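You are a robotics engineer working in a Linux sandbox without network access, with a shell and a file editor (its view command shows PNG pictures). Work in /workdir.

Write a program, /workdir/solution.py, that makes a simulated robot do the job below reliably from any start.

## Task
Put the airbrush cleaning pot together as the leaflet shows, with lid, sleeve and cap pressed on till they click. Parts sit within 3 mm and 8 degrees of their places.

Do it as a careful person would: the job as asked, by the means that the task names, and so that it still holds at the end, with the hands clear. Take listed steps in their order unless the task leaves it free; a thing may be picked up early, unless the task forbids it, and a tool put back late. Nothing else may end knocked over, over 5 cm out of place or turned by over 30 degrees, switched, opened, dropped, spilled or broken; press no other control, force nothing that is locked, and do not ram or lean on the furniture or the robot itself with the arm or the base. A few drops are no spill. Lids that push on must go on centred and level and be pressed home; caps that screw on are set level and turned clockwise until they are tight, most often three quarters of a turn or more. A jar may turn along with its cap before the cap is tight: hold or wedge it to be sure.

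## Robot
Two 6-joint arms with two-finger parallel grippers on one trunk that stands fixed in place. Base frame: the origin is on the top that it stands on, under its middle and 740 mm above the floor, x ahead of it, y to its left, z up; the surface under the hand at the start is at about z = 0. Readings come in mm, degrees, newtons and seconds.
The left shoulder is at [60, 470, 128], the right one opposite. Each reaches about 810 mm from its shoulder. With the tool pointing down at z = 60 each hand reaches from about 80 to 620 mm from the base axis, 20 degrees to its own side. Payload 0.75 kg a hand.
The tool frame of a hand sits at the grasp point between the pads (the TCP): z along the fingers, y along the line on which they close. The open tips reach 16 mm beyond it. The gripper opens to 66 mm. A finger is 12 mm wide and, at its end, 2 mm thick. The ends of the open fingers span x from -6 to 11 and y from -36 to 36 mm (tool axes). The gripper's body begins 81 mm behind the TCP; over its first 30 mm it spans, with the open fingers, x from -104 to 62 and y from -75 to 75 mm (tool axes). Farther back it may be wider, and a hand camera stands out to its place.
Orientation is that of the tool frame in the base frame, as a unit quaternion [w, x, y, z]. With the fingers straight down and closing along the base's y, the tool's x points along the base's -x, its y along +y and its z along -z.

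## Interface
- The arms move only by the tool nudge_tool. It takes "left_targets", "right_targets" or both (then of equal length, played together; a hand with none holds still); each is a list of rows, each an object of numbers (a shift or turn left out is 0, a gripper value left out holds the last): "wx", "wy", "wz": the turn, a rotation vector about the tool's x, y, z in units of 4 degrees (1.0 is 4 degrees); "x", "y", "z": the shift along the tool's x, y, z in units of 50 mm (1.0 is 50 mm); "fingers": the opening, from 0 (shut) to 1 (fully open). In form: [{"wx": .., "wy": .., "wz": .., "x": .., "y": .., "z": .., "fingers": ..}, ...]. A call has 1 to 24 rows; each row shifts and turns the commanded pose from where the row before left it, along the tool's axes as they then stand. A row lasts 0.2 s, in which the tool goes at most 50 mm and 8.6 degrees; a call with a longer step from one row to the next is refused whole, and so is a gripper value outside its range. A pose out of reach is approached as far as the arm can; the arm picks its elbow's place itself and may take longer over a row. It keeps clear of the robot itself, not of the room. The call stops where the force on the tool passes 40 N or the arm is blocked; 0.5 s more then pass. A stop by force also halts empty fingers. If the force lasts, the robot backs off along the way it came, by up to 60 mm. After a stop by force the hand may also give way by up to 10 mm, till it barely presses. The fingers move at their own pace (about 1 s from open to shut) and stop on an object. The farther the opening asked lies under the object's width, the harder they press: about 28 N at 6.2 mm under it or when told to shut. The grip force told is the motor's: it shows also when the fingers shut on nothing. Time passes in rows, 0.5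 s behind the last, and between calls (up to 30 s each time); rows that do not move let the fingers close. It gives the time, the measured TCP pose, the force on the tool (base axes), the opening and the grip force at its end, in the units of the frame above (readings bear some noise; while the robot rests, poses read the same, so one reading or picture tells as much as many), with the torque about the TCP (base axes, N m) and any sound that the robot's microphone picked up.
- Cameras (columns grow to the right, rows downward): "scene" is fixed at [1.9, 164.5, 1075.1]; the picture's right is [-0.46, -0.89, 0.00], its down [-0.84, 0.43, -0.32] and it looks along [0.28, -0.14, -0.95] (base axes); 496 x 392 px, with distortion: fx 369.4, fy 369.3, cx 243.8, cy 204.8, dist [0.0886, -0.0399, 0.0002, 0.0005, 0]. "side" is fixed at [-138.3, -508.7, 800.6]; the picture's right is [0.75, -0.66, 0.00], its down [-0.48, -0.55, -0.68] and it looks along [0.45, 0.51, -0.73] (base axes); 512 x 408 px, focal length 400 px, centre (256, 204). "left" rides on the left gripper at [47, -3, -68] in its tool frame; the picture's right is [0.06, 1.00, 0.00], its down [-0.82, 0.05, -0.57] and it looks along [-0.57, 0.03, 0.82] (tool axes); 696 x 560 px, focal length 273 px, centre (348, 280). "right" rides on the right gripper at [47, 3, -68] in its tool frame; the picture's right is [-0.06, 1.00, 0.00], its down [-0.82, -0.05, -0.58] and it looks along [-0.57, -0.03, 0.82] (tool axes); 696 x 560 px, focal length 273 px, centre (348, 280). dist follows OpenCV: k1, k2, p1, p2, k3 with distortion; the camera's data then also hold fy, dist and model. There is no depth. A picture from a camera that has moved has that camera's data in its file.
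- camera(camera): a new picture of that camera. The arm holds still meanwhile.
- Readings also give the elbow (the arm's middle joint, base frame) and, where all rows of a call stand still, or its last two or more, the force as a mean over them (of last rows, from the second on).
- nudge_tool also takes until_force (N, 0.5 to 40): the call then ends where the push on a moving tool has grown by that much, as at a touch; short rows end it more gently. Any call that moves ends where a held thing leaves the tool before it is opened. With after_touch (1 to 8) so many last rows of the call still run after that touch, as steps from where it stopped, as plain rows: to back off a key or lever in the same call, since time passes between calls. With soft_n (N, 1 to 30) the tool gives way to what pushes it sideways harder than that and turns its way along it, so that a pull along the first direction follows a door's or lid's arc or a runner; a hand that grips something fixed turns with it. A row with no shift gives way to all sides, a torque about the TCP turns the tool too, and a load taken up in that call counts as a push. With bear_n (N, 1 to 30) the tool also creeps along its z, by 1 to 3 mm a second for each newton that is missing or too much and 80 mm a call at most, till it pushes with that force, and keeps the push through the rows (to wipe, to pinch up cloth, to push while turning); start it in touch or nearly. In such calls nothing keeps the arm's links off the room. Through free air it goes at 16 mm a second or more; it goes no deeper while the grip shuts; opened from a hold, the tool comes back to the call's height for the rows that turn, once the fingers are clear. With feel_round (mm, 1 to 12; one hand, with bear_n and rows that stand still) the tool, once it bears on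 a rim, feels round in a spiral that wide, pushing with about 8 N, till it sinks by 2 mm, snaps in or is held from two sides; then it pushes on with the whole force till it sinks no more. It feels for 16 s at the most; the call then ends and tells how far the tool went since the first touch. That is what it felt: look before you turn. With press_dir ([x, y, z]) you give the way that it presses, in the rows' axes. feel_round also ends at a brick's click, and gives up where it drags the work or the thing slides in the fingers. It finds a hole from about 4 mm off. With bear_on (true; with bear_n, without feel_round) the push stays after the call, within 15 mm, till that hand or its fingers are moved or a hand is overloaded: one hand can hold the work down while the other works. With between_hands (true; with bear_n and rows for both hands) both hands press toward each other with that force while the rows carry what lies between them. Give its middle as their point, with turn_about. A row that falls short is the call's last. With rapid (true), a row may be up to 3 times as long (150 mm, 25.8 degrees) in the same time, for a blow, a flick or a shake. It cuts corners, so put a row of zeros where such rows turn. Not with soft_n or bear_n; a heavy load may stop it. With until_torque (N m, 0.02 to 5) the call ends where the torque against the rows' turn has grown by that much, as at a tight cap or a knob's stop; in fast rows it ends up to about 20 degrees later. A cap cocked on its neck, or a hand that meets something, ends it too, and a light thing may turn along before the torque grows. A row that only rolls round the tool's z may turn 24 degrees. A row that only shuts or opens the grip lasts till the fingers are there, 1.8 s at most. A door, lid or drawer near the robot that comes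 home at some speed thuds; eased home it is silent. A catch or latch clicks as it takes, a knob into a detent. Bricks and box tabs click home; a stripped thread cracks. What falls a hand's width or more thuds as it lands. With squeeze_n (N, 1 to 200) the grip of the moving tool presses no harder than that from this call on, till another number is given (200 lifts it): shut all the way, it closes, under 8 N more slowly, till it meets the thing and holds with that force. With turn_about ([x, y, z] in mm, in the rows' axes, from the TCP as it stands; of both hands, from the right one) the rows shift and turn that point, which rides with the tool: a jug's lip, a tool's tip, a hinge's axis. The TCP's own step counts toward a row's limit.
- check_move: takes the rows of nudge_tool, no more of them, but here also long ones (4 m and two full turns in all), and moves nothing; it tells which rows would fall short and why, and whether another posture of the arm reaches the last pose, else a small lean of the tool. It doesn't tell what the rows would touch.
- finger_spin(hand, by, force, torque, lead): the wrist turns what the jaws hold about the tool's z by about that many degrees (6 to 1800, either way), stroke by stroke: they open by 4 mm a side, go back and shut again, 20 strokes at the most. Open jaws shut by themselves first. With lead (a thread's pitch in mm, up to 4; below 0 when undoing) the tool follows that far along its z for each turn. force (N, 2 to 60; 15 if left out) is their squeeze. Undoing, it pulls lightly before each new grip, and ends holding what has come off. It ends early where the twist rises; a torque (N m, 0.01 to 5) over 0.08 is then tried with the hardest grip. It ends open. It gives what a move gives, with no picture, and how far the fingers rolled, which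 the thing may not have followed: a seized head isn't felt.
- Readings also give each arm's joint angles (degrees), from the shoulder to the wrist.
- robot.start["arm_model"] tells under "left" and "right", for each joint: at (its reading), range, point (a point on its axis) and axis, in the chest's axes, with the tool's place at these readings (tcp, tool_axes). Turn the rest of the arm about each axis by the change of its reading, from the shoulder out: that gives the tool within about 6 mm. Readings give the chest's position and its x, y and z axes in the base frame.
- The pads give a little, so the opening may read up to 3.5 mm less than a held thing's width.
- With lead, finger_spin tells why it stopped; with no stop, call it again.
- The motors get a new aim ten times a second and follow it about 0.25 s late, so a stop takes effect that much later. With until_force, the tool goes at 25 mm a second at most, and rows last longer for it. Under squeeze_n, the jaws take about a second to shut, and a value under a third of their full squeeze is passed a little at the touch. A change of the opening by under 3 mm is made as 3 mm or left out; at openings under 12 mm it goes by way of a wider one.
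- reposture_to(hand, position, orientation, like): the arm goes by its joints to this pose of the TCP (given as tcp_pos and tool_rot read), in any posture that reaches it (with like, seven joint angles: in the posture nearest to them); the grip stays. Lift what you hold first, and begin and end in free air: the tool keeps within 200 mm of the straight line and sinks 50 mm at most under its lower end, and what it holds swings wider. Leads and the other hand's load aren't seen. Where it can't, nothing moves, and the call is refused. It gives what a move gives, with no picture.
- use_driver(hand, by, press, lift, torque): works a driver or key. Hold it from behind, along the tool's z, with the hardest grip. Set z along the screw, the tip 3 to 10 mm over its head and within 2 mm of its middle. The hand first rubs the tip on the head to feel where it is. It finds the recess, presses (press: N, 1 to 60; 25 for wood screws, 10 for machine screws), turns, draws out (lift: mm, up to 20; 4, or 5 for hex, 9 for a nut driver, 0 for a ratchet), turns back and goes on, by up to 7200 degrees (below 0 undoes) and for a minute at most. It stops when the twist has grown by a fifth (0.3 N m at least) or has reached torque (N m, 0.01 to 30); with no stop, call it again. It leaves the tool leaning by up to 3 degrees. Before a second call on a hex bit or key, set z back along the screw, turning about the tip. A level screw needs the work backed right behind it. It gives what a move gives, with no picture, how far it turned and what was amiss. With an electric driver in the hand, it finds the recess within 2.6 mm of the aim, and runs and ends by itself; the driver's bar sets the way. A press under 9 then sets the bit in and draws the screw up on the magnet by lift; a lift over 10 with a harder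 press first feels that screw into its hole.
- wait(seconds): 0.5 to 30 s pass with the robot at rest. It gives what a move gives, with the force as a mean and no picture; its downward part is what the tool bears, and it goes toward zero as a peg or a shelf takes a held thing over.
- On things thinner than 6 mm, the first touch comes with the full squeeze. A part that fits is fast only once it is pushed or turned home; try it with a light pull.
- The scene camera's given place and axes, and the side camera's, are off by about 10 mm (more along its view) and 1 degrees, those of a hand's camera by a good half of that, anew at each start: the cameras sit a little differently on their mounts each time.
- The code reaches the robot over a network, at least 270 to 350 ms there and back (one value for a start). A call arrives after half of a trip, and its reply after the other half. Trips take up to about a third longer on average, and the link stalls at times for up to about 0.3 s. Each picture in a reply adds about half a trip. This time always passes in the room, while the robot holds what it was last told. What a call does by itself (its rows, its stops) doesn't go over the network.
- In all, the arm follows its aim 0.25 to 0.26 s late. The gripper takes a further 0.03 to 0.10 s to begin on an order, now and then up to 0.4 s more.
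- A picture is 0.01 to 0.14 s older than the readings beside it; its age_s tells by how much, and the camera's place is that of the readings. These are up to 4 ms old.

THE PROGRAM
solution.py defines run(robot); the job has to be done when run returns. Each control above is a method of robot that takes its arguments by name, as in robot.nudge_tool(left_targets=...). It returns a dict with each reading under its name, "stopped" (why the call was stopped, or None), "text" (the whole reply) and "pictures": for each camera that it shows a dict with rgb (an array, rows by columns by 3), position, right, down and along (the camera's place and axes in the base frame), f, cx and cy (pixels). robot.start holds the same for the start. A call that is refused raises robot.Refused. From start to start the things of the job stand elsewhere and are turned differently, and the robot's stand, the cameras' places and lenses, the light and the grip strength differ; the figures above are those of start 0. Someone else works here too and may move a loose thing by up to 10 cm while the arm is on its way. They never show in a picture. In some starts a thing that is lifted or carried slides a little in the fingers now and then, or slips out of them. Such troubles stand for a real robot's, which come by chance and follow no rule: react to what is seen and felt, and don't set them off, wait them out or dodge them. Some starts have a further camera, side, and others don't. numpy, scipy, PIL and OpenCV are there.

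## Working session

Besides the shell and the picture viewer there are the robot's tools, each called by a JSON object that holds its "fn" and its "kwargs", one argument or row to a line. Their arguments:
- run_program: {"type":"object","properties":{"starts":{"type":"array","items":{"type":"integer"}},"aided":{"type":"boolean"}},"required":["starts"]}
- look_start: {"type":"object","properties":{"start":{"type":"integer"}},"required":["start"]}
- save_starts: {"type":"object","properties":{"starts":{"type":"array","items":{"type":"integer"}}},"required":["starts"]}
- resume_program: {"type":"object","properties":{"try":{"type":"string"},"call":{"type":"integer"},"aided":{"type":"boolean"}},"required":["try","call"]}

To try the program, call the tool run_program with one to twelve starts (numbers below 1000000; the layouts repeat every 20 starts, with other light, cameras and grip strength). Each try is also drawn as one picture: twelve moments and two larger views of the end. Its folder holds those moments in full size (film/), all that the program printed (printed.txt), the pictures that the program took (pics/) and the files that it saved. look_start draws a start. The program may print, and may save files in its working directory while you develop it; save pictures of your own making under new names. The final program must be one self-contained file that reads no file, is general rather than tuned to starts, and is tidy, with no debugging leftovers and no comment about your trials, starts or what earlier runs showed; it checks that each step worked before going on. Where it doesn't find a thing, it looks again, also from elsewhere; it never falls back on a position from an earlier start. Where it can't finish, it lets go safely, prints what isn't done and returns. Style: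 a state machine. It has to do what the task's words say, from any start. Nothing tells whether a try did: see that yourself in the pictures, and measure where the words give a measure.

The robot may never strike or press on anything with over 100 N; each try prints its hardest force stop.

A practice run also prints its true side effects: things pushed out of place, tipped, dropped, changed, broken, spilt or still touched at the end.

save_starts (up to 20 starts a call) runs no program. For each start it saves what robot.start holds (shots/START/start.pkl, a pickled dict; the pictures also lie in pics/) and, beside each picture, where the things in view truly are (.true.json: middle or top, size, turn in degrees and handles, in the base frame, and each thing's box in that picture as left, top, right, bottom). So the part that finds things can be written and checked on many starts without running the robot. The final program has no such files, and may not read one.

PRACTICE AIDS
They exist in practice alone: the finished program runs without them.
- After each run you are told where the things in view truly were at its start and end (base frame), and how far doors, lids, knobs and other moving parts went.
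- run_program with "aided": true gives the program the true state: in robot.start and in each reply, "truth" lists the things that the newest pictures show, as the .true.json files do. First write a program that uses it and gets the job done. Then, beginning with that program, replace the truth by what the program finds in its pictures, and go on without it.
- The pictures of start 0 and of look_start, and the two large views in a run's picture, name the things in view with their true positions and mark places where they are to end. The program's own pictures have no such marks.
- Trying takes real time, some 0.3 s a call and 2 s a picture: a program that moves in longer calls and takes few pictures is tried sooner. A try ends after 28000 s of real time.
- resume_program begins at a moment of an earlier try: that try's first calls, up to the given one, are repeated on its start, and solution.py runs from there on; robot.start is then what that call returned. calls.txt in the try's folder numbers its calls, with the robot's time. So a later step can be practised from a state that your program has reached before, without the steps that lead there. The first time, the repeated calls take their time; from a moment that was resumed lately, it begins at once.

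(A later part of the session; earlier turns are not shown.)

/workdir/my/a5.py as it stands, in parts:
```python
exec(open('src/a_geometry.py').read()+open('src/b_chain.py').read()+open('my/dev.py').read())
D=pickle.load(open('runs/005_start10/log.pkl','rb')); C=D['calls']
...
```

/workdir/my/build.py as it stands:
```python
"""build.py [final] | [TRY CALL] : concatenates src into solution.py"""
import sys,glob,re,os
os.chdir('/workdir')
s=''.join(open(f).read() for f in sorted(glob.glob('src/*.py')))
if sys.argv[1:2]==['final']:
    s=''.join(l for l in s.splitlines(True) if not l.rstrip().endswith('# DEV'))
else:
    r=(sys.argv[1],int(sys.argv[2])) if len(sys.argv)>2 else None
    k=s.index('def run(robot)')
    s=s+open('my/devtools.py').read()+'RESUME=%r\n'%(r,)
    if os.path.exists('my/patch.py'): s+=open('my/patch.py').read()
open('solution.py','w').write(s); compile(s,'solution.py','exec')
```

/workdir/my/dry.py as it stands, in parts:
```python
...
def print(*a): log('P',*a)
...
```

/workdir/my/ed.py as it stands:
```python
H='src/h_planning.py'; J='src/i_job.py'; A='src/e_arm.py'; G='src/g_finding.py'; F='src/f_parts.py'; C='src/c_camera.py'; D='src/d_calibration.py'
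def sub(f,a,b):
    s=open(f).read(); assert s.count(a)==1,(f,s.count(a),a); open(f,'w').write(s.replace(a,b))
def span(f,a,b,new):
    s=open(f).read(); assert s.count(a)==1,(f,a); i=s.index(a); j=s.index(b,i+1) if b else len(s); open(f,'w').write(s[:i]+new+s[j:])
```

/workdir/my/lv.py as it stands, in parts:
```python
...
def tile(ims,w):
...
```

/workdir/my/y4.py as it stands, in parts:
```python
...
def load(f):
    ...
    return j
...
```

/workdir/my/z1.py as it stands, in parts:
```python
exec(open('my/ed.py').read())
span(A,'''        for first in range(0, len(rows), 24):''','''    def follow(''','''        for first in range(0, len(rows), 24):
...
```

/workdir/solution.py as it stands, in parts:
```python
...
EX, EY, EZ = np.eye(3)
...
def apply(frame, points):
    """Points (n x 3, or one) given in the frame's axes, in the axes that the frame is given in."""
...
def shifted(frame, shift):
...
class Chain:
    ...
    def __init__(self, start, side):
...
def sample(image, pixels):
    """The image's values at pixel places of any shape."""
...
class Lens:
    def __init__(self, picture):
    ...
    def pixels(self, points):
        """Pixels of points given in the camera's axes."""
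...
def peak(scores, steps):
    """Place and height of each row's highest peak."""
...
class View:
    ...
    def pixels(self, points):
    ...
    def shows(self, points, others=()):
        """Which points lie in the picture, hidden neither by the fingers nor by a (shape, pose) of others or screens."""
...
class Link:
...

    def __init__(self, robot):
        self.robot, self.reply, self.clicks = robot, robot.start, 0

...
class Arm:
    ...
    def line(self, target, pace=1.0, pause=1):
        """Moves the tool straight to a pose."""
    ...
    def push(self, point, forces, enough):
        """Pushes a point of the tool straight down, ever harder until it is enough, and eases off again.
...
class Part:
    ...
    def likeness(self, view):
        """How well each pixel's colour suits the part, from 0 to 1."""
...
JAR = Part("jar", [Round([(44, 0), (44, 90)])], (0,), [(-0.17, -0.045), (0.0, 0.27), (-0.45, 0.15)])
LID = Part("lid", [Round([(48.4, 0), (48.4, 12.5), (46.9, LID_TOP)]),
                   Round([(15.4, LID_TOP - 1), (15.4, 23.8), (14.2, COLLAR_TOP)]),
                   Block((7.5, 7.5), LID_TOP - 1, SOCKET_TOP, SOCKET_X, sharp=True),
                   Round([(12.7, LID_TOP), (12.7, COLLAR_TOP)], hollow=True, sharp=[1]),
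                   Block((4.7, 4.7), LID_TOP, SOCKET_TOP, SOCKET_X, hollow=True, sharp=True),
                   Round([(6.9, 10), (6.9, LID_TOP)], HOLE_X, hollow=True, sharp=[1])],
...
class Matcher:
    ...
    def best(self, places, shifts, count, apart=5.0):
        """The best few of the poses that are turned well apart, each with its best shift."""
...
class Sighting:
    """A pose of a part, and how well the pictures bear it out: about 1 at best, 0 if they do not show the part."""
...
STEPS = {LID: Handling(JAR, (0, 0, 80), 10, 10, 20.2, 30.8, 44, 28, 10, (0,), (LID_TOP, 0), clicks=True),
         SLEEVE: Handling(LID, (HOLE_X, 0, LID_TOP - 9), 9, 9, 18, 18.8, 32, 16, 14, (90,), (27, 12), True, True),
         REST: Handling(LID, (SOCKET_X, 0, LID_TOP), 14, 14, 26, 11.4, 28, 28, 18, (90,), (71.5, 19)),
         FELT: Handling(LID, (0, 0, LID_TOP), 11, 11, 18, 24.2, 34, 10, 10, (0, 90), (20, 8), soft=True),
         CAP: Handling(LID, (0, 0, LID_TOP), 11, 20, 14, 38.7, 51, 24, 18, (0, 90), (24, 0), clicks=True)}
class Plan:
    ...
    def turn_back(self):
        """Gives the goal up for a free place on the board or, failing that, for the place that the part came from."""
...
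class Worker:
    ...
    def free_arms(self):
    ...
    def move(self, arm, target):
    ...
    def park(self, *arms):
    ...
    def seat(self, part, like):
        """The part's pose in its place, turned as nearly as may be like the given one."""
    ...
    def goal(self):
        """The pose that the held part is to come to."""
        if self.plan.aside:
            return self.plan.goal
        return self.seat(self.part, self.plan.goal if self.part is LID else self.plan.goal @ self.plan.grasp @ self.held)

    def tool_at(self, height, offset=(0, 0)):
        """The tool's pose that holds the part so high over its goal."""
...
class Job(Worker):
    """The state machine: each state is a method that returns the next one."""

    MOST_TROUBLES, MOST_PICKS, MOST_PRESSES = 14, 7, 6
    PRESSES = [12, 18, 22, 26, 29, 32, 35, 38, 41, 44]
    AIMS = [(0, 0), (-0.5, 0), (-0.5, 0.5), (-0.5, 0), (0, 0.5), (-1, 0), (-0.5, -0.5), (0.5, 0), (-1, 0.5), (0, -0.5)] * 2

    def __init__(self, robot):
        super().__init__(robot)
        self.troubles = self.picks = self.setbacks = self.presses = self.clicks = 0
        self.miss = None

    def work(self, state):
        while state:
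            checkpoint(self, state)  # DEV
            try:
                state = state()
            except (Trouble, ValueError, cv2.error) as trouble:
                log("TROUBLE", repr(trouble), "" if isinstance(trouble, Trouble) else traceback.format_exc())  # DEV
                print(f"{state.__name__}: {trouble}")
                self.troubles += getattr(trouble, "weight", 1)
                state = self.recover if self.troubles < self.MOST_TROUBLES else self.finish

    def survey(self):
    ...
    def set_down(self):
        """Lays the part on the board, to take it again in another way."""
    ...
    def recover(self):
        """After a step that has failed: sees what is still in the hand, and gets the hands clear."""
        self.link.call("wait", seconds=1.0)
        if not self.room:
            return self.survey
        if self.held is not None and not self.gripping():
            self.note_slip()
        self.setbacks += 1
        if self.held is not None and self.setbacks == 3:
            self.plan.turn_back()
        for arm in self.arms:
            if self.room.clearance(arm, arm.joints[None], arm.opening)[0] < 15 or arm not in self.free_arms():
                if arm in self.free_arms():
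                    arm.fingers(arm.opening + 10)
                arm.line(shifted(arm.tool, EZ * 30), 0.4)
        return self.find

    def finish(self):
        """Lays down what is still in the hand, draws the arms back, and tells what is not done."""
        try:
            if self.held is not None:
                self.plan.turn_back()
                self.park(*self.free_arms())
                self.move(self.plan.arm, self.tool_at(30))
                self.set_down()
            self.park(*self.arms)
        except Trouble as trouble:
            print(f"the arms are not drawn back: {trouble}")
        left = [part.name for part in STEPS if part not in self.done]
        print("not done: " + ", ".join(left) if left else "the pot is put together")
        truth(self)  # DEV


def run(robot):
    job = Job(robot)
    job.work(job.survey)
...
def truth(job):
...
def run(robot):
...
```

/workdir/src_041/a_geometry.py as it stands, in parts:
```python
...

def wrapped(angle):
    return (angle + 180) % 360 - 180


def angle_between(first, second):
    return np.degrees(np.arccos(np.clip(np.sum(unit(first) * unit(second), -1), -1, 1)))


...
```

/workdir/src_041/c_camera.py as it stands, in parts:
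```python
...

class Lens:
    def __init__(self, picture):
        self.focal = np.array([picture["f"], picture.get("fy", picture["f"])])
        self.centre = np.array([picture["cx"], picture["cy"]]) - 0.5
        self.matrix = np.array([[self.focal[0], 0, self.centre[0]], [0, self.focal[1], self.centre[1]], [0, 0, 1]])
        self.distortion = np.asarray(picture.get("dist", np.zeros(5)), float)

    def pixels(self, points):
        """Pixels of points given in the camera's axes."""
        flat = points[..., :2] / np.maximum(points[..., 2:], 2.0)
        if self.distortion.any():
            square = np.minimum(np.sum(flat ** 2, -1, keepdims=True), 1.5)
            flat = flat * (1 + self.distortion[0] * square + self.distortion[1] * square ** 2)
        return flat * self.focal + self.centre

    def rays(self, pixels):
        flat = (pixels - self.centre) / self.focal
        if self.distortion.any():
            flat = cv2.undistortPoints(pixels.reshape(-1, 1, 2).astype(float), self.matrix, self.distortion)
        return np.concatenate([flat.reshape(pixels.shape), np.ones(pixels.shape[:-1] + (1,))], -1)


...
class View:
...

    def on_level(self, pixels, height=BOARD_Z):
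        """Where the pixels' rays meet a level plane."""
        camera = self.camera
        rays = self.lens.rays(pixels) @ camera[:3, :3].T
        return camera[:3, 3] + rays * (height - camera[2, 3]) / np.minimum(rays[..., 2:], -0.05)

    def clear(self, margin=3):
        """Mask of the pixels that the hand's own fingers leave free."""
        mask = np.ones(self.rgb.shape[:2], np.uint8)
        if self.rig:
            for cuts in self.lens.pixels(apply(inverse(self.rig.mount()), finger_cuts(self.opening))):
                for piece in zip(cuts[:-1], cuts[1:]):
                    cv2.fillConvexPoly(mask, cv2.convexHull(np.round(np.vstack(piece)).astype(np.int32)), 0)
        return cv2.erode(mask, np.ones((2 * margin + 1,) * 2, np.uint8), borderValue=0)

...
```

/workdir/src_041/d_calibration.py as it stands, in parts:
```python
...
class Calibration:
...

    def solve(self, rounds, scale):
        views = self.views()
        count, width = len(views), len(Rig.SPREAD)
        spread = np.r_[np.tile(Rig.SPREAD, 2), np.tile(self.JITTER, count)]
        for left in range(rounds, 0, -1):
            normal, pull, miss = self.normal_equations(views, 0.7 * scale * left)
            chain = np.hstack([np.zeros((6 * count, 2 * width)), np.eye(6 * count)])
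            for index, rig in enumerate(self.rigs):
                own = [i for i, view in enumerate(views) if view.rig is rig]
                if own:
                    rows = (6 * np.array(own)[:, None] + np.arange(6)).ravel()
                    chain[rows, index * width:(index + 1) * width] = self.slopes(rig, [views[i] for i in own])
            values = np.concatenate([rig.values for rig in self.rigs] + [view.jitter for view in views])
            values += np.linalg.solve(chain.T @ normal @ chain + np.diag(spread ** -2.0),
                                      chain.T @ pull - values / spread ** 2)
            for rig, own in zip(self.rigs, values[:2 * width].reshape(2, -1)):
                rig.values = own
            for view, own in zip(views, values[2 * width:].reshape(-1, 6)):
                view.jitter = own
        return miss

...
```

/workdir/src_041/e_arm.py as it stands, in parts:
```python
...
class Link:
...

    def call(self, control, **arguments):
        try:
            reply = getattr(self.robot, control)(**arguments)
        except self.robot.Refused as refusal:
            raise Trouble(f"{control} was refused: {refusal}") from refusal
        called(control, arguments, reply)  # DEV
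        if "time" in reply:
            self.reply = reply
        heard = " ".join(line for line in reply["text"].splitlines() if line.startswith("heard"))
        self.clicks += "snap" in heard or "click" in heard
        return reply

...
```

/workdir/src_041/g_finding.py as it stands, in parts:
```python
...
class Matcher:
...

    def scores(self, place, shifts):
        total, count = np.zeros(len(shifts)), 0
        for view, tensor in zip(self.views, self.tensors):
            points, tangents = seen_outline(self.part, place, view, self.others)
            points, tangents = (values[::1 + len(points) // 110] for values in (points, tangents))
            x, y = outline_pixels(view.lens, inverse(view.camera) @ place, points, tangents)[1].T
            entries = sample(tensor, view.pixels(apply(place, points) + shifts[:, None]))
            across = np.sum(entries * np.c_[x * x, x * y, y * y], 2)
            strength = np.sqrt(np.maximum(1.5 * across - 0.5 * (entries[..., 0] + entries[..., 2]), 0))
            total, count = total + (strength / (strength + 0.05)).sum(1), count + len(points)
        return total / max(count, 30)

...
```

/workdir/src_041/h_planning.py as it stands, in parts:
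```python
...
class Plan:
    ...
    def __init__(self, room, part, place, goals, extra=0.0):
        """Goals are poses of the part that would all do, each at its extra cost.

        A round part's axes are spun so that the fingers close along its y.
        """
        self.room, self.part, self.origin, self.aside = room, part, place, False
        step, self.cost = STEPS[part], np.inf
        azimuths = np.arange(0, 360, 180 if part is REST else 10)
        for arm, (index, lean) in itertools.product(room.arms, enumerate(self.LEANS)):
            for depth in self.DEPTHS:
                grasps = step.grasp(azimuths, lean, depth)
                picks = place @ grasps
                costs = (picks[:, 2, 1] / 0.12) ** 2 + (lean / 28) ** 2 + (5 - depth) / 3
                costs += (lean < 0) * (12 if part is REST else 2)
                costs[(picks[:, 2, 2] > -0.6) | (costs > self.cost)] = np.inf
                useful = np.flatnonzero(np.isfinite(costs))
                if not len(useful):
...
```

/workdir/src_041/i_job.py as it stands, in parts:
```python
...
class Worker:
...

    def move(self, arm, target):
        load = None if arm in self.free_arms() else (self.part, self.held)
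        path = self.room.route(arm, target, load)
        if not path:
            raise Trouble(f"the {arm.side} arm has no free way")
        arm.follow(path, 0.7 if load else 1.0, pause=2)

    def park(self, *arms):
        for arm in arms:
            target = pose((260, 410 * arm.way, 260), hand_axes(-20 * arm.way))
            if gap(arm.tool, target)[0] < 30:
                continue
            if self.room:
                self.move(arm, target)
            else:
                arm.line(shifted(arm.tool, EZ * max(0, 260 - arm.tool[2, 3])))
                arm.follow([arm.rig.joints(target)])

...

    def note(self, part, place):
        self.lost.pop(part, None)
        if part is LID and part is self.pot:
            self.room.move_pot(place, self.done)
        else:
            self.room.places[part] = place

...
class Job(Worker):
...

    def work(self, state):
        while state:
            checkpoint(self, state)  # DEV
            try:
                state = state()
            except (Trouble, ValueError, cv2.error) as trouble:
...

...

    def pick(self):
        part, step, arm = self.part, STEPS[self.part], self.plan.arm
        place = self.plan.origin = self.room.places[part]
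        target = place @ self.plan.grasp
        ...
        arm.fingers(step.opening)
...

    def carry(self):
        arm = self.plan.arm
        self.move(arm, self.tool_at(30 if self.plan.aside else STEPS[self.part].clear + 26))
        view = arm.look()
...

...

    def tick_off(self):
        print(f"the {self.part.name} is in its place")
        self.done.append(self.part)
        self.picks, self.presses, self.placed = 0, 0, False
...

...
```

```bash
cd /workdir; cat > my/z2.py <<'EOF'
exec(open('my/ed.py').read())
sub(J,'''                state = self.recover if self.troubles < self.MOST_TROUBLES else self.finish
''','''                state = self.recover if self.troubles < self.PATIENCE + 8 else self.report
''')
sub(J,'MOST_TROUBLES, MOST_PICKS, MOST_PRESSES = 14, 7, 6','PATIENCE, MOST_PICKS, MOST_PRESSES = 14, 7, 6')
sub(J,'''        if not self.room:
            return self.survey
''','''        if not self.room:
            return self.survey if self.troubles < self.PATIENCE else self.finish
''')
sub(J,'''                arm.line(shifted(arm.tool, EZ * 30), 0.4)
        return self.find
''','''                arm.line(shifted(arm.tool, EZ * 30), 0.4)
        return self.find if self.troubles < self.PATIENCE else self.finish
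''')
span(J,'''    def finish(self):''','''def run(robot)''','''    def finish(self):
        """Lays down what is still in the hand, and draws the arms back."""
        if self.held is not None:
            self.plan.turn_back()
            self.park(*self.free_arms())
            self.move(self.plan.arm, self.tool_at(30))
            self.set_down()
        self.park(*self.arms)
        return self.report

    def report(self):
        """The last state: tells what is not done."""
        left = [part.name for part in STEPS if part not in self.done]
        print("not done: " + ", ".join(left) if left else "the pot is put together")
        truth(self)  # DEV


''')
EOF
python my/z2.py; python my/build.py final; wc -l solution.py; awk 'length>120{print FILENAME":"FNR": "length": "$0}' solution.py; python -m pyflakes solution.py 2>&1 | head; python -m pycodestyle --version; python -m pylint --version
```

```text
2025 solution.py
solution.py:395: 121:         """Which points lie in the picture, hidden neither by the fingers nor by a (shape, pose) of others or screens."""
solution.py:562: 123:             by_local = np.concatenate([np.tile(np.eye(2), (len(here), 1, 1)), -local[:, :2, None] / local[:, 2:, None]], 2)
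solution.py:827: 123:         return np.clip(np.minimum(view.tones - low, high - view.tones) / (0.05, 0.1, 0.15) + 0.5, 0, 1).prod(2, np.float32)
solution.py:1015: 129:             offsets, strength = peak(np.minimum(contrast, 0.1 + contrast / 2) / (1 + (steps[3:-3] / span) ** 2 / 2), steps[3:-3])
solution.py:1060: 123:     values = np.concatenate([sample(part.likeness(view), view.pixels(inner[view.shows(inner, others)])) for view in views])
solution.py:1082: 121:     return Sighting(place, (0.8 * share + 0.2 * colour) * (share > 0.55 and colour > 0.3 or part is JAR and share > 0.7))
solution.py:1235: 122:         """Joint readings that lead to a pose: straight, or else up, across in a bow, and down; None if no way is free."""
solution.py:1238: 121:         bows = np.array([(0, 0, 0), (50, 0, 0), (0, 70 * arm.way, 0), (0, 0, 50), (100, 0, 0), (-50, 0, 0), (0, 0, 100)])
solution.py:1258: 122:         moving = [joints for joints, before in zip(best, [arm.joints] * 2 + best) if np.abs(joints - before).max() > 0.01]
solution.py:1605: 121:         """The part has left the hand.  Over its seat it may have fallen into that, elsewhere it has to be looked for."""
solution.py:1700: 121:         return self.seat(self.part, self.plan.goal if self.part is LID else self.plan.goal @ self.plan.grasp @ self.held)
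solution.py:1761: 123:     AIMS = [(0, 0), (-0.5, 0), (-0.5, 0.5), (-0.5, 0), (0, 0.5), (-1, 0), (-0.5, -0.5), (0.5, 0), (-1, 0.5), (0, -0.5)] * 2
solution.py:1937: 127:         if self.miss[2, 3] < (3.5 if STEPS[part].clicks else 2) and (self.link.clicks > self.clicks or not STEPS[part].clicks):
solution.py:1942: 122:         """Where the part is pressed, in its axes: in the middle, or a cocked lid on its high side beside the fittings."""
solution.py:1967: 121:             arm.push(tip, range(4, 4 + 3 * self.presses, 3), lambda: apply(arm.tool, tip)[2] < apply(tool, tip)[2] + 0.5)
python3.13: No module named pyflakes
python3.13: No module named pycodestyle
python3.13: No module named pylint
```

```bash
cd /workdir; cat > my/z3.py <<'EOF'
exec(open('my/ed.py').read())
sub(C,'''"""Which points lie in the picture, hidden neither by the fingers nor by a (shape, pose) of others or screens."""''','''"""Which points lie in the picture, not hidden by the fingers or by a (shape, pose) of others or screens."""''')
sub(D,'''            by_local = np.concatenate([np.tile(np.eye(2), (len(here), 1, 1)), -local[:, :2, None] / local[:, 2:, None]], 2)
''','''            by_depth = -local[:, :2, None] / local[:, 2:, None]
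            by_local = np.concatenate([np.tile(np.eye(2), (len(here), 1, 1)), by_depth], 2)
''')
sub(F,'''        return np.clip(np.minimum(view.tones - low, high - view.tones) / (0.05, 0.1, 0.15) + 0.5, 0, 1).prod(2, np.float32)
''','''        within = np.minimum(view.tones - low, high - view.tones) / (0.05, 0.1, 0.15)
        return np.clip(within + 0.5, 0, 1).prod(2, np.float32)
''')
sub(G,'''            offsets, strength = peak(np.minimum(contrast, 0.1 + contrast / 2) / (1 + (steps[3:-3] / span) ** 2 / 2), steps[3:-3])
''','''            scores = np.minimum(contrast, 0.1 + contrast / 2) / (1 + (steps[3:-3] / span) ** 2 / 2)
            offsets, strength = peak(scores, steps[3:-3])
''')
sub(G,'''    values = np.concatenate([sample(part.likeness(view), view.pixels(inner[view.shows(inner, others)])) for view in views])
''','''    values = np.concatenate([sample(part.likeness(view), view.pixels(inner[view.shows(inner, others)]))
                             for view in views])
''')
sub(G,'''    return Sighting(place, (0.8 * share + 0.2 * colour) * (share > 0.55 and colour > 0.3 or part is JAR and share > 0.7))
''','''    shown = (share > 0.55 and colour > 0.3) or (part is JAR and share > 0.7)
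    return Sighting(place, (0.8 * share + 0.2 * colour) * shown)
''')
sub(H,'''"""Joint readings that lead to a pose: straight, or else up, across in a bow, and down; None if no way is free."""''','''"""Joint readings that lead to a pose: straight, or up, across in a bow, and down; None if no way is free."""''')
sub(H,'''        bows = np.array([(0, 0, 0), (50, 0, 0), (0, 70 * arm.way, 0), (0, 0, 50), (100, 0, 0), (-50, 0, 0), (0, 0, 100)])
''','''        bows = [np.zeros(3), 50 * EX, 70 * arm.way * EY, 50 * EZ, 100 * EX, -50 * EX, 100 * EZ]
''')
sub(H,'''        moving = [joints for joints, before in zip(best, [arm.joints] * 2 + best) if np.abs(joints - before).max() > 0.01]
        return moving or best[-1:]
''','''        steps = zip(best, [arm.joints] + best)
        return [joints for joints, before in steps if np.abs(joints - before).max() > 0.01] or best[-1:]
''')
sub(J,'''"""The part has left the hand.  Over its seat it may have fallen into that, elsewhere it has to be looked for."""''','''"""The part has left the hand.  Over its seat it may have fallen in, elsewhere it has to be looked for."""''')
sub(J,'''        if self.plan.aside:
            return self.plan.goal
        return self.seat(self.part, self.plan.goal if self.part is LID else self.plan.goal @ self.plan.grasp @ self.held)
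''','''        plan = self.plan
        if plan.aside:
            return plan.goal
        return self.seat(self.part, plan.goal if self.part is LID else plan.goal @ plan.grasp @ self.held)
''')
span(J,'''    PATIENCE, MOST_PICKS''','''    def __init__(self, robot):
        super''','''    PATIENCE, MOST_PICKS, MOST_PRESSES = 14, 7, 6
    # The forces with which a part is pressed, one after the other, until it clicks.
    PRESSES = [12, 18, 22, 26, 29, 32, 35, 38, 41, 44]
    # Where a part is aimed at its seat, from the seat's middle, each time that it has landed on the rim.
    AIMS = 2 * [(0, 0), (-0.5, 0), (-0.5, 0.5), (-0.5, 0), (0, 0.5),
                (-1, 0), (-0.5, -0.5), (0.5, 0), (-1, 0.5), (0, -0.5)]

''')
sub(J,'''        if self.miss[2, 3] < (3.5 if STEPS[part].clicks else 2) and (self.link.clicks > self.clicks or not STEPS[part].clicks):
            return self.tick_off
''','''        proud, clicked = self.miss[2, 3], self.link.clicks > self.clicks
        if (clicked and proud < 3.5) if STEPS[part].clicks else proud < 2:
            return self.tick_off
''')
sub(J,'''"""Where the part is pressed, in its axes: in the middle, or a cocked lid on its high side beside the fittings."""''','''"""Where the part is pressed, in its axes: in the middle; a cocked lid on its high side, off the fittings."""''')
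sub(J,'''            arm.push(tip, range(4, 4 + 3 * self.presses, 3), lambda: apply(arm.tool, tip)[2] < apply(tool, tip)[2] + 0.5)
''','''            home = apply(tool, tip)[2] + 0.5
            arm.push(tip, range(4, 4 + 3 * self.presses, 3), lambda: apply(arm.tool, tip)[2] < home)
''')
EOF
python my/z3.py; python my/build.py final; awk 'length>120{print FILENAME":"FNR": "length": "$0}' solution.py
cat > my/unused.py <<'EOF'
import ast,collections,re
s=open('/workdir/solution.py').read(); t=ast.parse(s)
loads=collections.Counter(); stores={}
for n in ast.walk(t):
    if isinstance(n,ast.Name) and isinstance(n.ctx,ast.Load): loads[n.id]+=1
    if isinstance(n,ast.Attribute) and isinstance(n.ctx,ast.Load): loads[n.attr]+=1
for n in ast.walk(t):
    if isinstance(n,(ast.FunctionDef,ast.ClassDef)) and not loads[n.name] and not n.name.startswith('__'): print('unused def',n.name,n.lineno)
    if isinstance(n,ast.Attribute) and isinstance(n.ctx,ast.Store) and not loads[n.attr]: print('unused attr',n.attr,n.lineno)
    if isinstance(n,ast.Name) and isinstance(n.ctx,ast.Store) and not loads[n.id] and n.id!='_': print('unused name',n.id,n.lineno)
for f in ast.walk(t):
    if isinstance(f,ast.FunctionDef):
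        L={n.id for n in ast.walk(f) if isinstance(n,ast.Name) and isinstance(n.ctx,ast.Load)}
        S={n.id for n in ast.walk(f) if isinstance(n,ast.Name) and isinstance(n.ctx,ast.Store)}|{a.arg for a in f.args.args}
        u=S-L-{'_','self'}
        if u: print('unused local',f.name,f.lineno,u)
import builtins
defined={n.id for n in ast.walk(t) if isinstance(n,ast.Name) and isinstance(n.ctx,ast.Store)}|{n.name for n in ast.walk(t) if isinstance(n,(ast.FunctionDef,ast.ClassDef))}|{a.arg for n in ast.walk(t) if isinstance(n,ast.arguments) for a in n.args+[x for x in (n.vararg,n.kwarg) if x]}|set(dir(builtins))|{(a.asname or a.name) for n in ast.walk(t) if isinstance(n,(ast.Import,ast.ImportFrom)) for a in n.names}|{n.name for n in ast.walk(t) if isinstance(n,ast.ExceptHandler)}
print('undefined',{n.id for n in ast.walk(t) if isinstance(n,ast.Name)}-defined)
print('no docstring',[n.name for n in ast.walk(t) if isinstance(n,(ast.FunctionDef,ast.ClassDef)) and not ast.get_docstring(n) and not n.name.startswith('__') and n.end_lineno-n.lineno>4])
EOF
python my/unused.py; grep -n "DEV\|log(\|show(\|truth" solution.py
```

```text
unused def wrapped 88
unused def run 2034
unused def on_level 379
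unused local edges 800 {'eye'}
unused local __init__ 1382 {'index'}
undefined set()
no docstring ['Lens', 'solve', 'call', 'outline', 'scores', 'move', 'park', 'note', 'work', 'pick', 'carry', 'tick_off']
263:        self.gains, self.wood = np.ones(3, np.float32), np.log(WOOD + 8)
307:        shade = np.log(grey + 15)
411:        shades = np.log(blur(self.rgb, 0.7) + 8)
438:        shade = np.log(blur(view.rgb, 0.6 * scale) + 10)
```

```bash
cd /workdir; cat > my/z4.py <<'EOF'
exec(open('my/ed.py').read())
span('src/a_geometry.py','def wrapped(','def angle_between','')
span(C,'    def on_level(','    def clear(','')
sub(H,'for arm, (index, lean) in itertools.product(room.arms, enumerate(self.LEANS)):','for arm, lean in itertools.product(room.arms, self.LEANS):')
sub(C,'class Lens:\n','class Lens:\n    """A camera\'s focal length, centre and distortion."""\n\n')
sub(D,'    def solve(self, rounds, scale):\n','    def solve(self, rounds, scale):\n        """Adjusts the rigs and the views to the ties.  Returns the median miss, in pixels."""\n')
sub(A,'    def call(self, control, **arguments):\n','    def call(self, control, **arguments):\n        """Uses one of the robot\'s controls, and notes its readings and sounds."""\n')
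sub(G,'    def scores(self, place, shifts):\n','    def scores(self, place, shifts):\n        """The score of the pose at each of these shifts."""\n')
sub(J,'    def move(self, arm, target):\n','    def move(self, arm, target):\n        """Takes a hand, with what it holds, to a pose by a free way."""\n')
sub(J,'    def park(self, *arms):\n','    def park(self, *arms):\n        """Draws hands back to their own sides, high over the bench."""\n')
sub(J,'    def note(self, part, place):\n','    def note(self, part, place):\n        """Notes where a thing is."""\n')
sub(J,'    def work(self, state):\n','    def work(self, state):\n        """Goes from state to state; one that fails leads to recovery."""\n')
sub(J,'    def pick(self):\n','    def pick(self):\n        """Grips the part, lifts it, and sees how it sits in the hand."""\n')
sub(J,'    def carry(self):\n','    def carry(self):\n        """Takes the part over its goal, and sees that it is still held and that the pot is still there."""\n')
sub(J,'    def tick_off(self):\n','    def tick_off(self):\n        """Notes that the part is in its place."""\n')
EOF
python my/z4.py; python my/build.py final; python my/unused.py; ls shots/1000/pics; python - <<'EOF'
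import cv2,json,glob,numpy as np
ims=[]
for s in range(1000,1020):
    best=None
    for f in glob.glob(f'/workdir/shots/{s}/pics/*.true.json'):
        for t in json.load(open(f))['things']:
            if 'leaflet' in t['name']:
                l,tp,r,b=t['box']; a=(r-l)*(b-tp)
                if 'scene' in f: best=(a,f.replace('.true.json','.png'),t['box'])
    if best is None: ims.append(np.zeros((260,400,3),np.uint8)); continue
    im=cv2.imread(best[1]); l,tp,r,b=best[2]; im=im[max(tp,0):b,max(l,0):r]
    ims.append(cv2.resize(im,(400,260),interpolation=cv2.INTER_CUBIC))
cv2.imwrite('/workdir/pics/leaflets.png',np.vstack([np.hstack(ims[i:i+4]) for i in range(0,20,4)]))
EOF
```

```text
unused def run 2036
unused local edges 794 {'eye'}
undefined set()
no docstring ['outline']
000_left.json
000_left.png
000_left.true.json
000_right.json
000_right.png
000_right.true.json
000_scene.json
000_scene.png
000_scene.true.json
000_side.json
000_side.png
000_side.true.json
```

View /workdir/pics/leaflets.png

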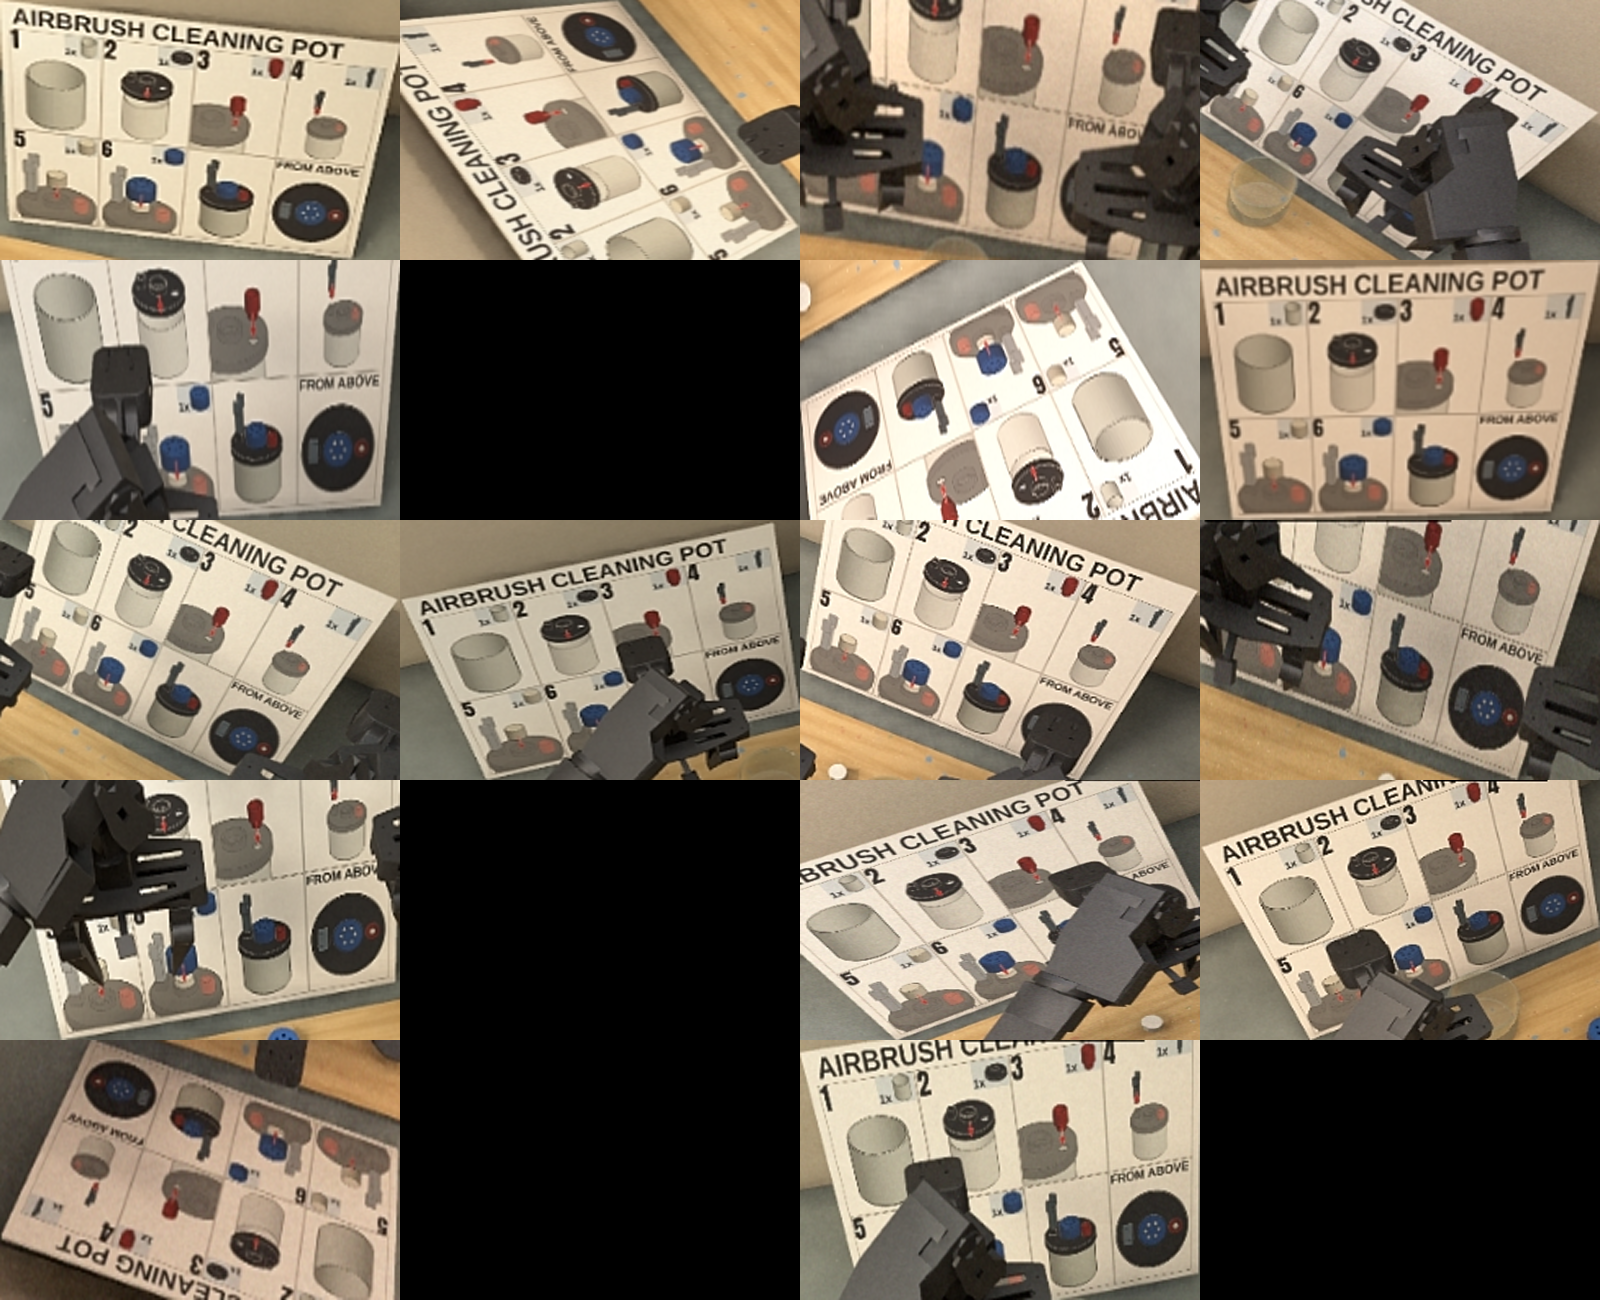

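```bash
cd /workdir; python my/build.py
```

```text
(no output)
```

{"fn": "run_program", "kwargs": {
  "starts": [73,74,75,76,77,78,79,80,81,82,83,84],
  "aided": true
}}

```text
start 73: the program ran to its end; ended at 710 s after 478 calls; force stops 0; side effects: none; picture: runs/042_start73/film.png
truly, at the start (base frame, mm): glass jar middle [218.0, -96.0, 57.0], turned 143.0 degrees; forked rest middle [205.0, 225.0, 18.0], turned -163.0 degrees; felt filter middle [312.0, -185.0, 22.0], turned 48.0 degrees; pot lid middle [185.0, 84.0, 26.0], turned -156.0 degrees; rubber inlet sleeve middle [339.0, -267.0, 21.0], turned -142.0 degrees; filter cap middle [340.0, -66.0, 24.0], turned 81.0 degrees; display stand box middle [322.0, 674.0, 8.0], turned -92.0 degrees
truly, at the end (base frame, mm): glass jar middle [220.0, -95.0, 57.0], turned 145.0 degrees; forked rest middle [219.0, -63.0, 142.0], turned -88.0 degrees; felt filter middle [220.0, -95.0, 116.0], turned 134.0 degrees; pot lid middle [220.0, -95.0, 106.0], turned -88.0 degrees; rubber inlet sleeve middle [221.0, -127.0, 111.0], turned -149.0 degrees; filter cap middle [220.0, -95.0, 118.0], turned 123.0 degrees
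the lid is in its place
the sleeve is in its place
the rest is in its place
the felt is in its place
the cap is in its place
the pot is put together

start 74: the program ran to its end; ended at 741 s after 475 calls; force stops 0; side effects: none; picture: runs/042_start74/film.png
truly, at the start (base frame, mm): glass jar middle [317.0, -104.0, 57.0], turned 39.0 degrees; forked rest middle [253.0, 216.0, 18.0], turned -165.0 degrees; felt filter middle [328.0, 16.0, 22.0], turned 32.0 degrees; pot lid middle [268.0, 105.0, 26.0], turned -90.0 degrees; rubber inlet sleeve middle [221.0, -115.0, 21.0], turned -29.0 degrees; filter cap middle [391.0, -218.0, 24.0], turned -91.0 degrees; cleaning pot leaflet middle [563.0, 60.0, 133.0], turned -89.0 degrees; work board middle [298.0, -45.0, 12.0], turned -90.0 degrees
truly, at the end (base frame, mm): glass jar middle [320.0, -106.0, 57.0], turned 36.0 degrees; forked rest middle [322.0, -74.0, 142.0], turned -94.0 degrees; felt filter middle [321.0, -106.0, 116.0], turned 59.0 degrees; pot lid middle [320.0, -106.0, 106.0], turned -93.0 degrees; rubber inlet sleeve middle [318.0, -138.0, 111.0], turned -166.0 degrees; filter cap middle [320.0, -106.0, 118.0], turned -80.0 degrees; display stand box middle [372.0, 674.0, 8.0], turned -92.0 degrees; work board middle [298.0, -45.0, 12.0], turned -90.0 degrees
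the lid is in its place
the sleeve is in its place
the rest is in its place
the felt is in its place
the cap is in its place
the pot is put together

start 75: the program ran to its end; ended at 773 s after 456 calls; force stops 0; side effects: none; picture: runs/042_start75/film.png
truly, at the start (base frame, mm): glass jar middle [395.0, -96.0, 57.0], turned -102.0 degrees; forked rest middle [252.0, 236.0, 18.0], turned -166.0 degrees; felt filter middle [260.0, -39.0, 22.0], turned -89.0 degrees; pot lid middle [310.0, 118.0, 26.0], turned 77.0 degrees; rubber inlet sleeve middle [224.0, -29.0, 21.0], turned -69.0 degrees; filter cap middle [312.0, -224.0, 24.0], turned 164.0 degrees; work board middle [298.0, -25.0, 12.0], turned -90.0 degrees; cleaning pot leaflet middle [570.0, -103.0, 133.0], turned -92.0 degrees
truly, at the end (base frame, mm): glass jar middle [390.0, -95.0, 57.0], turned -108.0 degrees; forked rest middle [394.0, -63.0, 142.0], turned -96.0 degrees; felt filter middle [390.0, -95.0, 116.0], turned -78.0 degrees; pot lid middle [390.0, -95.0, 106.0], turned -96.0 degrees; rubber inlet sleeve middle [387.0, -126.0, 111.0], turned -159.0 degrees; filter cap middle [390.0, -95.0, 118.0], turned -174.0 degrees
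pick: the left arm was stopped: stopped in row 7 (left hand): the held thing left the tool; the commanded pose is now the measured one
the lid is in its place
the sleeve is in its place
the rest is in its place
the felt is in its place
the cap is in its place
the pot is put together

start 76: the program ran to its end; ended at 665 s after 437 calls; force stops 0; side effects: none; picture: runs/042_start76/film.png
truly, at the start (base frame, mm): glass jar middle [340.0, -9.0, 57.0], turned 4.0 degrees; forked rest middle [221.0, 280.0, 18.0], turned -166.0 degrees; felt filter middle [201.0, -89.0, 22.0], turned -142.0 degrees; pot lid middle [309.0, 171.0, 26.0], turned -101.0 degrees; rubber inlet sleeve middle [211.0, -261.0, 21.0], turned 177.0 degrees; filter cap middle [304.0, -184.0, 24.0], turned -171.0 degrees; display stand box middle [322.0, 674.0, 8.0], turned -92.0 degrees; cleaning pot leaflet middle [531.0, -15.0, 133.0], turned -91.0 degrees
truly, at the end (base frame, mm): glass jar middle [343.0, -10.0, 57.0], turned 5.0 degrees; forked rest middle [342.0, 22.0, 142.0], turned -91.0 degrees; felt filter middle [342.0, -9.0, 116.0], turned -136.0 degrees; pot lid middle [343.0, -10.0, 106.0], turned -90.0 degrees; rubber inlet sleeve middle [342.0, -41.0, 111.0], turned -163.0 degrees; filter cap middle [343.0, -10.0, 118.0], turned -145.0 degrees; display stand box middle [322.0, 674.0, 8.0], turned -92.0 degrees
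the lid is in its place
the sleeve is in its place
the rest is in its place
the felt is in its place
the cap is in its place
the pot is put together

start 77: the program ran to its end; ended at 688 s after 450 calls; force stops 0; side effects: none; picture: runs/042_start77/film.png
truly, at the start (base frame, mm): glass jar middle [443.0, -53.0, 57.0], turned 20.0 degrees; forked rest middle [292.0, 282.0, 18.0], turned -166.0 degrees; felt filter middle [424.0, -164.0, 22.0], turned 28.0 degrees; pot lid middle [351.0, 178.0, 26.0], turned -26.0 degrees; rubber inlet sleeve middle [368.0, -252.0, 21.0], turned 129.0 degrees; filter cap middle [338.0, -80.0, 24.0], turned -80.0 degrees; work board middle [339.0, 22.0, 12.0], turned -90.0 degrees; cleaning pot leaflet middle [620.0, 10.0, 133.0], turned -89.0 degrees
truly, at the end (base frame, mm): glass jar middle [443.0, -52.0, 57.0], turned 23.0 degrees; forked rest middle [438.0, -21.0, 142.0], turned -83.0 degrees; felt filter middle [442.0, -51.0, 116.0], turned 39.0 degrees; pot lid middle [443.0, -52.0, 106.0], turned -82.0 degrees; rubber inlet sleeve middle [447.0, -83.0, 111.0], turned 161.0 degrees; filter cap middle [443.0, -52.0, 118.0], turned -72.0 degrees
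the lid is in its place
the sleeve is in its place
the rest is in its place
the felt is in its place
the cap is in its place
the pot is put together

start 78: the program ran to its end; ended at 635 s after 399 calls; force stops 0; side effects: none; picture: runs/042_start78/film.png
truly, at the start (base frame, mm): glass jar middle [433.0, -36.0, 57.0], turned 158.0 degrees; forked rest middle [315.0, 276.0, 18.0], turned -169.0 degrees; felt filter middle [409.0, -185.0, 22.0], turned -171.0 degrees; pot lid middle [356.0, 131.0, 26.0], turned -16.0 degrees; rubber inlet sleeve middle [272.0, -113.0, 26.0], turned -93.0 degrees; filter cap middle [322.0, -129.0, 24.0], turned 78.0 degrees; work board middle [348.0, 13.0, 12.0], turned -93.0 degrees; cleaning pot leaflet middle [627.0, -12.0, 133.0], turned -90.0 degrees
truly, at the end (base frame, mm): glass jar middle [434.0, -39.0, 57.0], turned 157.0 degrees; forked rest middle [432.0, -7.0, 142.0], turned -88.0 degrees; felt filter middle [433.0, -40.0, 116.0], turned -174.0 degrees; pot lid middle [434.0, -39.0, 106.0], turned -88.0 degrees; rubber inlet sleeve middle [435.0, -71.0, 111.0], turned -84.0 degrees; filter cap middle [434.0, -39.0, 118.0], turned 90.0 degrees; display stand box middle [422.0, 674.0, 8.0], turned -92.0 degrees
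the lid is in its place
the sleeve is in its place
the rest is in its place
the felt is in its place
the cap is in its place
the pot is put together

start 79: the program ran to its end; ended at 666 s after 439 calls; force stops 0; side effects: none; picture: runs/042_start79/film.png
truly, at the start (base frame, mm): glass jar middle [335.0, -190.0, 57.0], turned 130.0 degrees; forked rest middle [199.0, 252.0, 18.0], turned -166.0 degrees; felt filter middle [330.0, 9.0, 22.0], turned 152.0 degrees; pot lid middle [291.0, 130.0, 26.0], turned 41.0 degrees; rubber inlet sleeve middle [169.0, -317.0, 21.0], turned 151.0 degrees; filter cap middle [228.0, -25.0, 24.0], turned 40.0 degrees; display stand box middle [322.0, 674.0, 8.0], turned -92.0 degrees
truly, at the end (base frame, mm): glass jar middle [337.0, -190.0, 57.0], turned 132.0 degrees; forked rest middle [335.0, -158.0, 142.0], turned -86.0 degrees; felt filter middle [337.0, -191.0, 116.0], turned 161.0 degrees; pot lid middle [337.0, -190.0, 106.0], turned -86.0 degrees; rubber inlet sleeve middle [339.0, -222.0, 111.0], turned -157.0 degrees; filter cap middle [337.0, -190.0, 118.0], turned 53.0 degrees; display stand box middle [322.0, 674.0, 8.0], turned -92.0 degrees
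the lid is in its place
the sleeve is in its place
the rest is in its place
the felt is in its place
the cap is in its place
the pot is put together

start 80: the program ran to its end; ended at 834 s after 535 calls; force stops 0; side effects: none; picture: runs/042_start80/film.png
truly, at the start (base frame, mm): glass jar middle [288.0, -20.0, 57.0], turned 87.0 degrees; forked rest middle [217.0, 244.0, 18.0], turned -170.0 degrees; felt filter middle [325.0, -105.0, 22.0], turned -39.0 degrees; pot lid middle [184.0, 134.0, 26.0], turned -130.0 degrees; rubber inlet sleeve middle [186.0, -306.0, 21.0], turned 143.0 degrees; filter cap middle [193.0, 11.0, 24.0], turned 47.0 degrees; display stand box middle [322.0, 674.0, 8.0], turned -92.0 degrees
truly, at the end (base frame, mm): glass jar middle [228.0, -62.0, 57.0], turned 88.0 degrees; forked rest middle [231.0, -30.0, 142.0], turned -95.0 degrees; felt filter middle [228.0, -62.0, 116.0], turned -19.0 degrees; pot lid middle [228.0, -62.0, 106.0], turned -95.0 degrees; rubber inlet sleeve middle [226.0, -94.0, 111.0], turned -145.0 degrees; filter cap middle [228.0, -62.0, 118.0], turned 54.0 degrees; display stand box middle [322.0, 674.0, 8.0], turned -92.0 degrees
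the lid is in its place
the sleeve is in its place
the rest is in its place
the felt is in its place
the cap is in its place
the pot is put together

start 81: the program ran to its end; ended at 680 s after 439 calls; force stops 0; side effects: none; picture: runs/042_start81/film.png
truly, at the start (base frame, mm): glass jar middle [296.0, 39.0, 57.0], turned 96.0 degrees; forked rest middle [314.0, 278.0, 18.0], turned -163.0 degrees; felt filter middle [295.0, -64.0, 22.0], turned -163.0 degrees; pot lid middle [330.0, 167.0, 26.0], turned -90.0 degrees; rubber inlet sleeve middle [284.0, -222.0, 21.0], turned -74.0 degrees; filter cap middle [426.0, 76.0, 24.0], turned -41.0 degrees; work board middle [361.0, 18.0, 12.0], turned -90.0 degrees; cleaning pot leaflet middle [631.0, -25.0, 133.0], turned -92.0 degrees
truly, at the end (base frame, mm): glass jar middle [295.0, 43.0, 57.0], turned 98.0 degrees; forked rest middle [294.0, 75.0, 142.0], turned -89.0 degrees; felt filter middle [295.0, 43.0, 116.0], turned -162.0 degrees; pot lid middle [295.0, 43.0, 106.0], turned -88.0 degrees; rubber inlet sleeve middle [297.0, 11.0, 111.0], turned -169.0 degrees; filter cap middle [295.0, 43.0, 118.0], turned -100.0 degrees; display stand box middle [422.0, 674.0, 8.0], turned -92.0 degrees
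the lid is in its place
the sleeve is in its place
the rest is in its place
the felt is in its place
the cap is in its place
the pot is put together

start 82: the program ran to its end; ended at 832 s after 590 calls; force stops 0; side effects: none; picture: runs/042_start82/film.png
truly, at the start (base frame, mm): glass jar middle [334.0, 11.0, 57.0], turned -103.0 degrees; forked rest middle [207.0, 259.0, 18.0], turned -165.0 degrees; felt filter middle [348.0, -105.0, 22.0], turned -105.0 degrees; pot lid middle [210.0, 160.0, 26.0], turned -79.0 degrees; rubber inlet sleeve middle [170.0, -99.0, 21.0], turned -180.0 degrees; filter cap middle [307.0, 110.0, 24.0], turned 36.0 degrees; work board middle [254.0, -2.0, 12.0], turned -90.0 degrees; cleaning pot leaflet middle [521.0, 3.0, 133.0], turned -92.0 degrees
truly, at the end (base frame, mm): glass jar middle [333.0, 14.0, 57.0], turned -101.0 degrees; forked rest middle [332.0, 45.0, 142.0], turned -90.0 degrees; felt filter middle [333.0, 13.0, 116.0], turned -103.0 degrees; pot lid middle [333.0, 14.0, 106.0], turned -87.0 degrees; rubber inlet sleeve middle [334.0, -18.0, 111.0], turned -174.0 degrees; filter cap middle [333.0, 14.0, 118.0], turned -31.0 degrees; display stand box middle [322.0, 674.0, 8.0], turned -92.0 degrees
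the lid is in its place
the sleeve is in its place
the rest is in its place
the felt is in its place
the cap is in its place
the pot is put together

start 83: the program ran to its end; ended at 822 s after 540 calls; force stops 0; side effects: none; picture: runs/042_start83/film.png
truly, at the start (base frame, mm): glass jar middle [348.0, 13.0, 57.0], turned 26.0 degrees; forked rest middle [203.0, 286.0, 18.0], turned -164.0 degrees; felt filter middle [235.0, 169.0, 22.0], turned 29.0 degrees; pot lid middle [208.0, 78.0, 26.0], turned 76.0 degrees; rubber inlet sleeve middle [220.0, -265.0, 21.0], turned -89.0 degrees; filter cap middle [325.0, -162.0, 24.0], turned -45.0 degrees; work board middle [255.0, 27.0, 12.0], turned -88.0 degrees; cleaning pot leaflet middle [528.0, -12.0, 133.0], turned -90.0 degrees
truly, at the end (base frame, mm): glass jar middle [346.0, 15.0, 57.0], turned 27.0 degrees; forked rest middle [345.0, 47.0, 142.0], turned -89.0 degrees; pot lid middle [346.0, 15.0, 106.0], turned -89.0 degrees; rubber inlet sleeve middle [346.0, -17.0, 111.0], turned -180.0 degrees; filter cap middle [346.0, 15.0, 118.0], turned -64.0 degrees
the lid is in its place
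the sleeve is in its place
the rest is in its place
the felt is in its place
the cap is in its place
the pot is put together

start 84: the program ran to its end; ended at 772 s after 505 calls; force stops 0; side effects: none; picture: runs/042_start84/film.png
truly, at the start (base frame, mm): glass jar middle [250.0, -8.0, 57.0], turned -129.0 degrees; forked rest middle [200.0, 289.0, 18.0], turned -164.0 degrees; felt filter middle [303.0, -166.0, 22.0], turned 126.0 degrees; pot lid middle [214.0, 155.0, 26.0], turned 15.0 degrees; rubber inlet sleeve middle [175.0, -136.0, 21.0], turned 155.0 degrees; filter cap middle [348.0, -107.0, 24.0], turned 179.0 degrees; work board middle [251.0, 29.0, 12.0], turned -89.0 degrees; cleaning pot leaflet middle [529.0, -21.0, 133.0], turned -90.0 degrees
truly, at the end (base frame, mm): glass jar middle [248.0, -7.0, 57.0], turned -126.0 degrees; forked rest middle [247.0, 25.0, 142.0], turned -88.0 degrees; felt filter middle [248.0, -7.0, 116.0], turned 170.0 degrees; pot lid middle [248.0, -7.0, 106.0], turned -87.0 degrees; rubber inlet sleeve middle [250.0, -38.0, 111.0], turned -140.0 degrees; filter cap middle [248.0, -7.0, 118.0], turned -145.0 degrees; display stand box middle [322.0, 674.0, 8.0], turned -92.0 degrees
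the lid is in its place
the sleeve is in its place
the rest is in its place
the felt is in its place
the cap is in its place
the pot is put together
```

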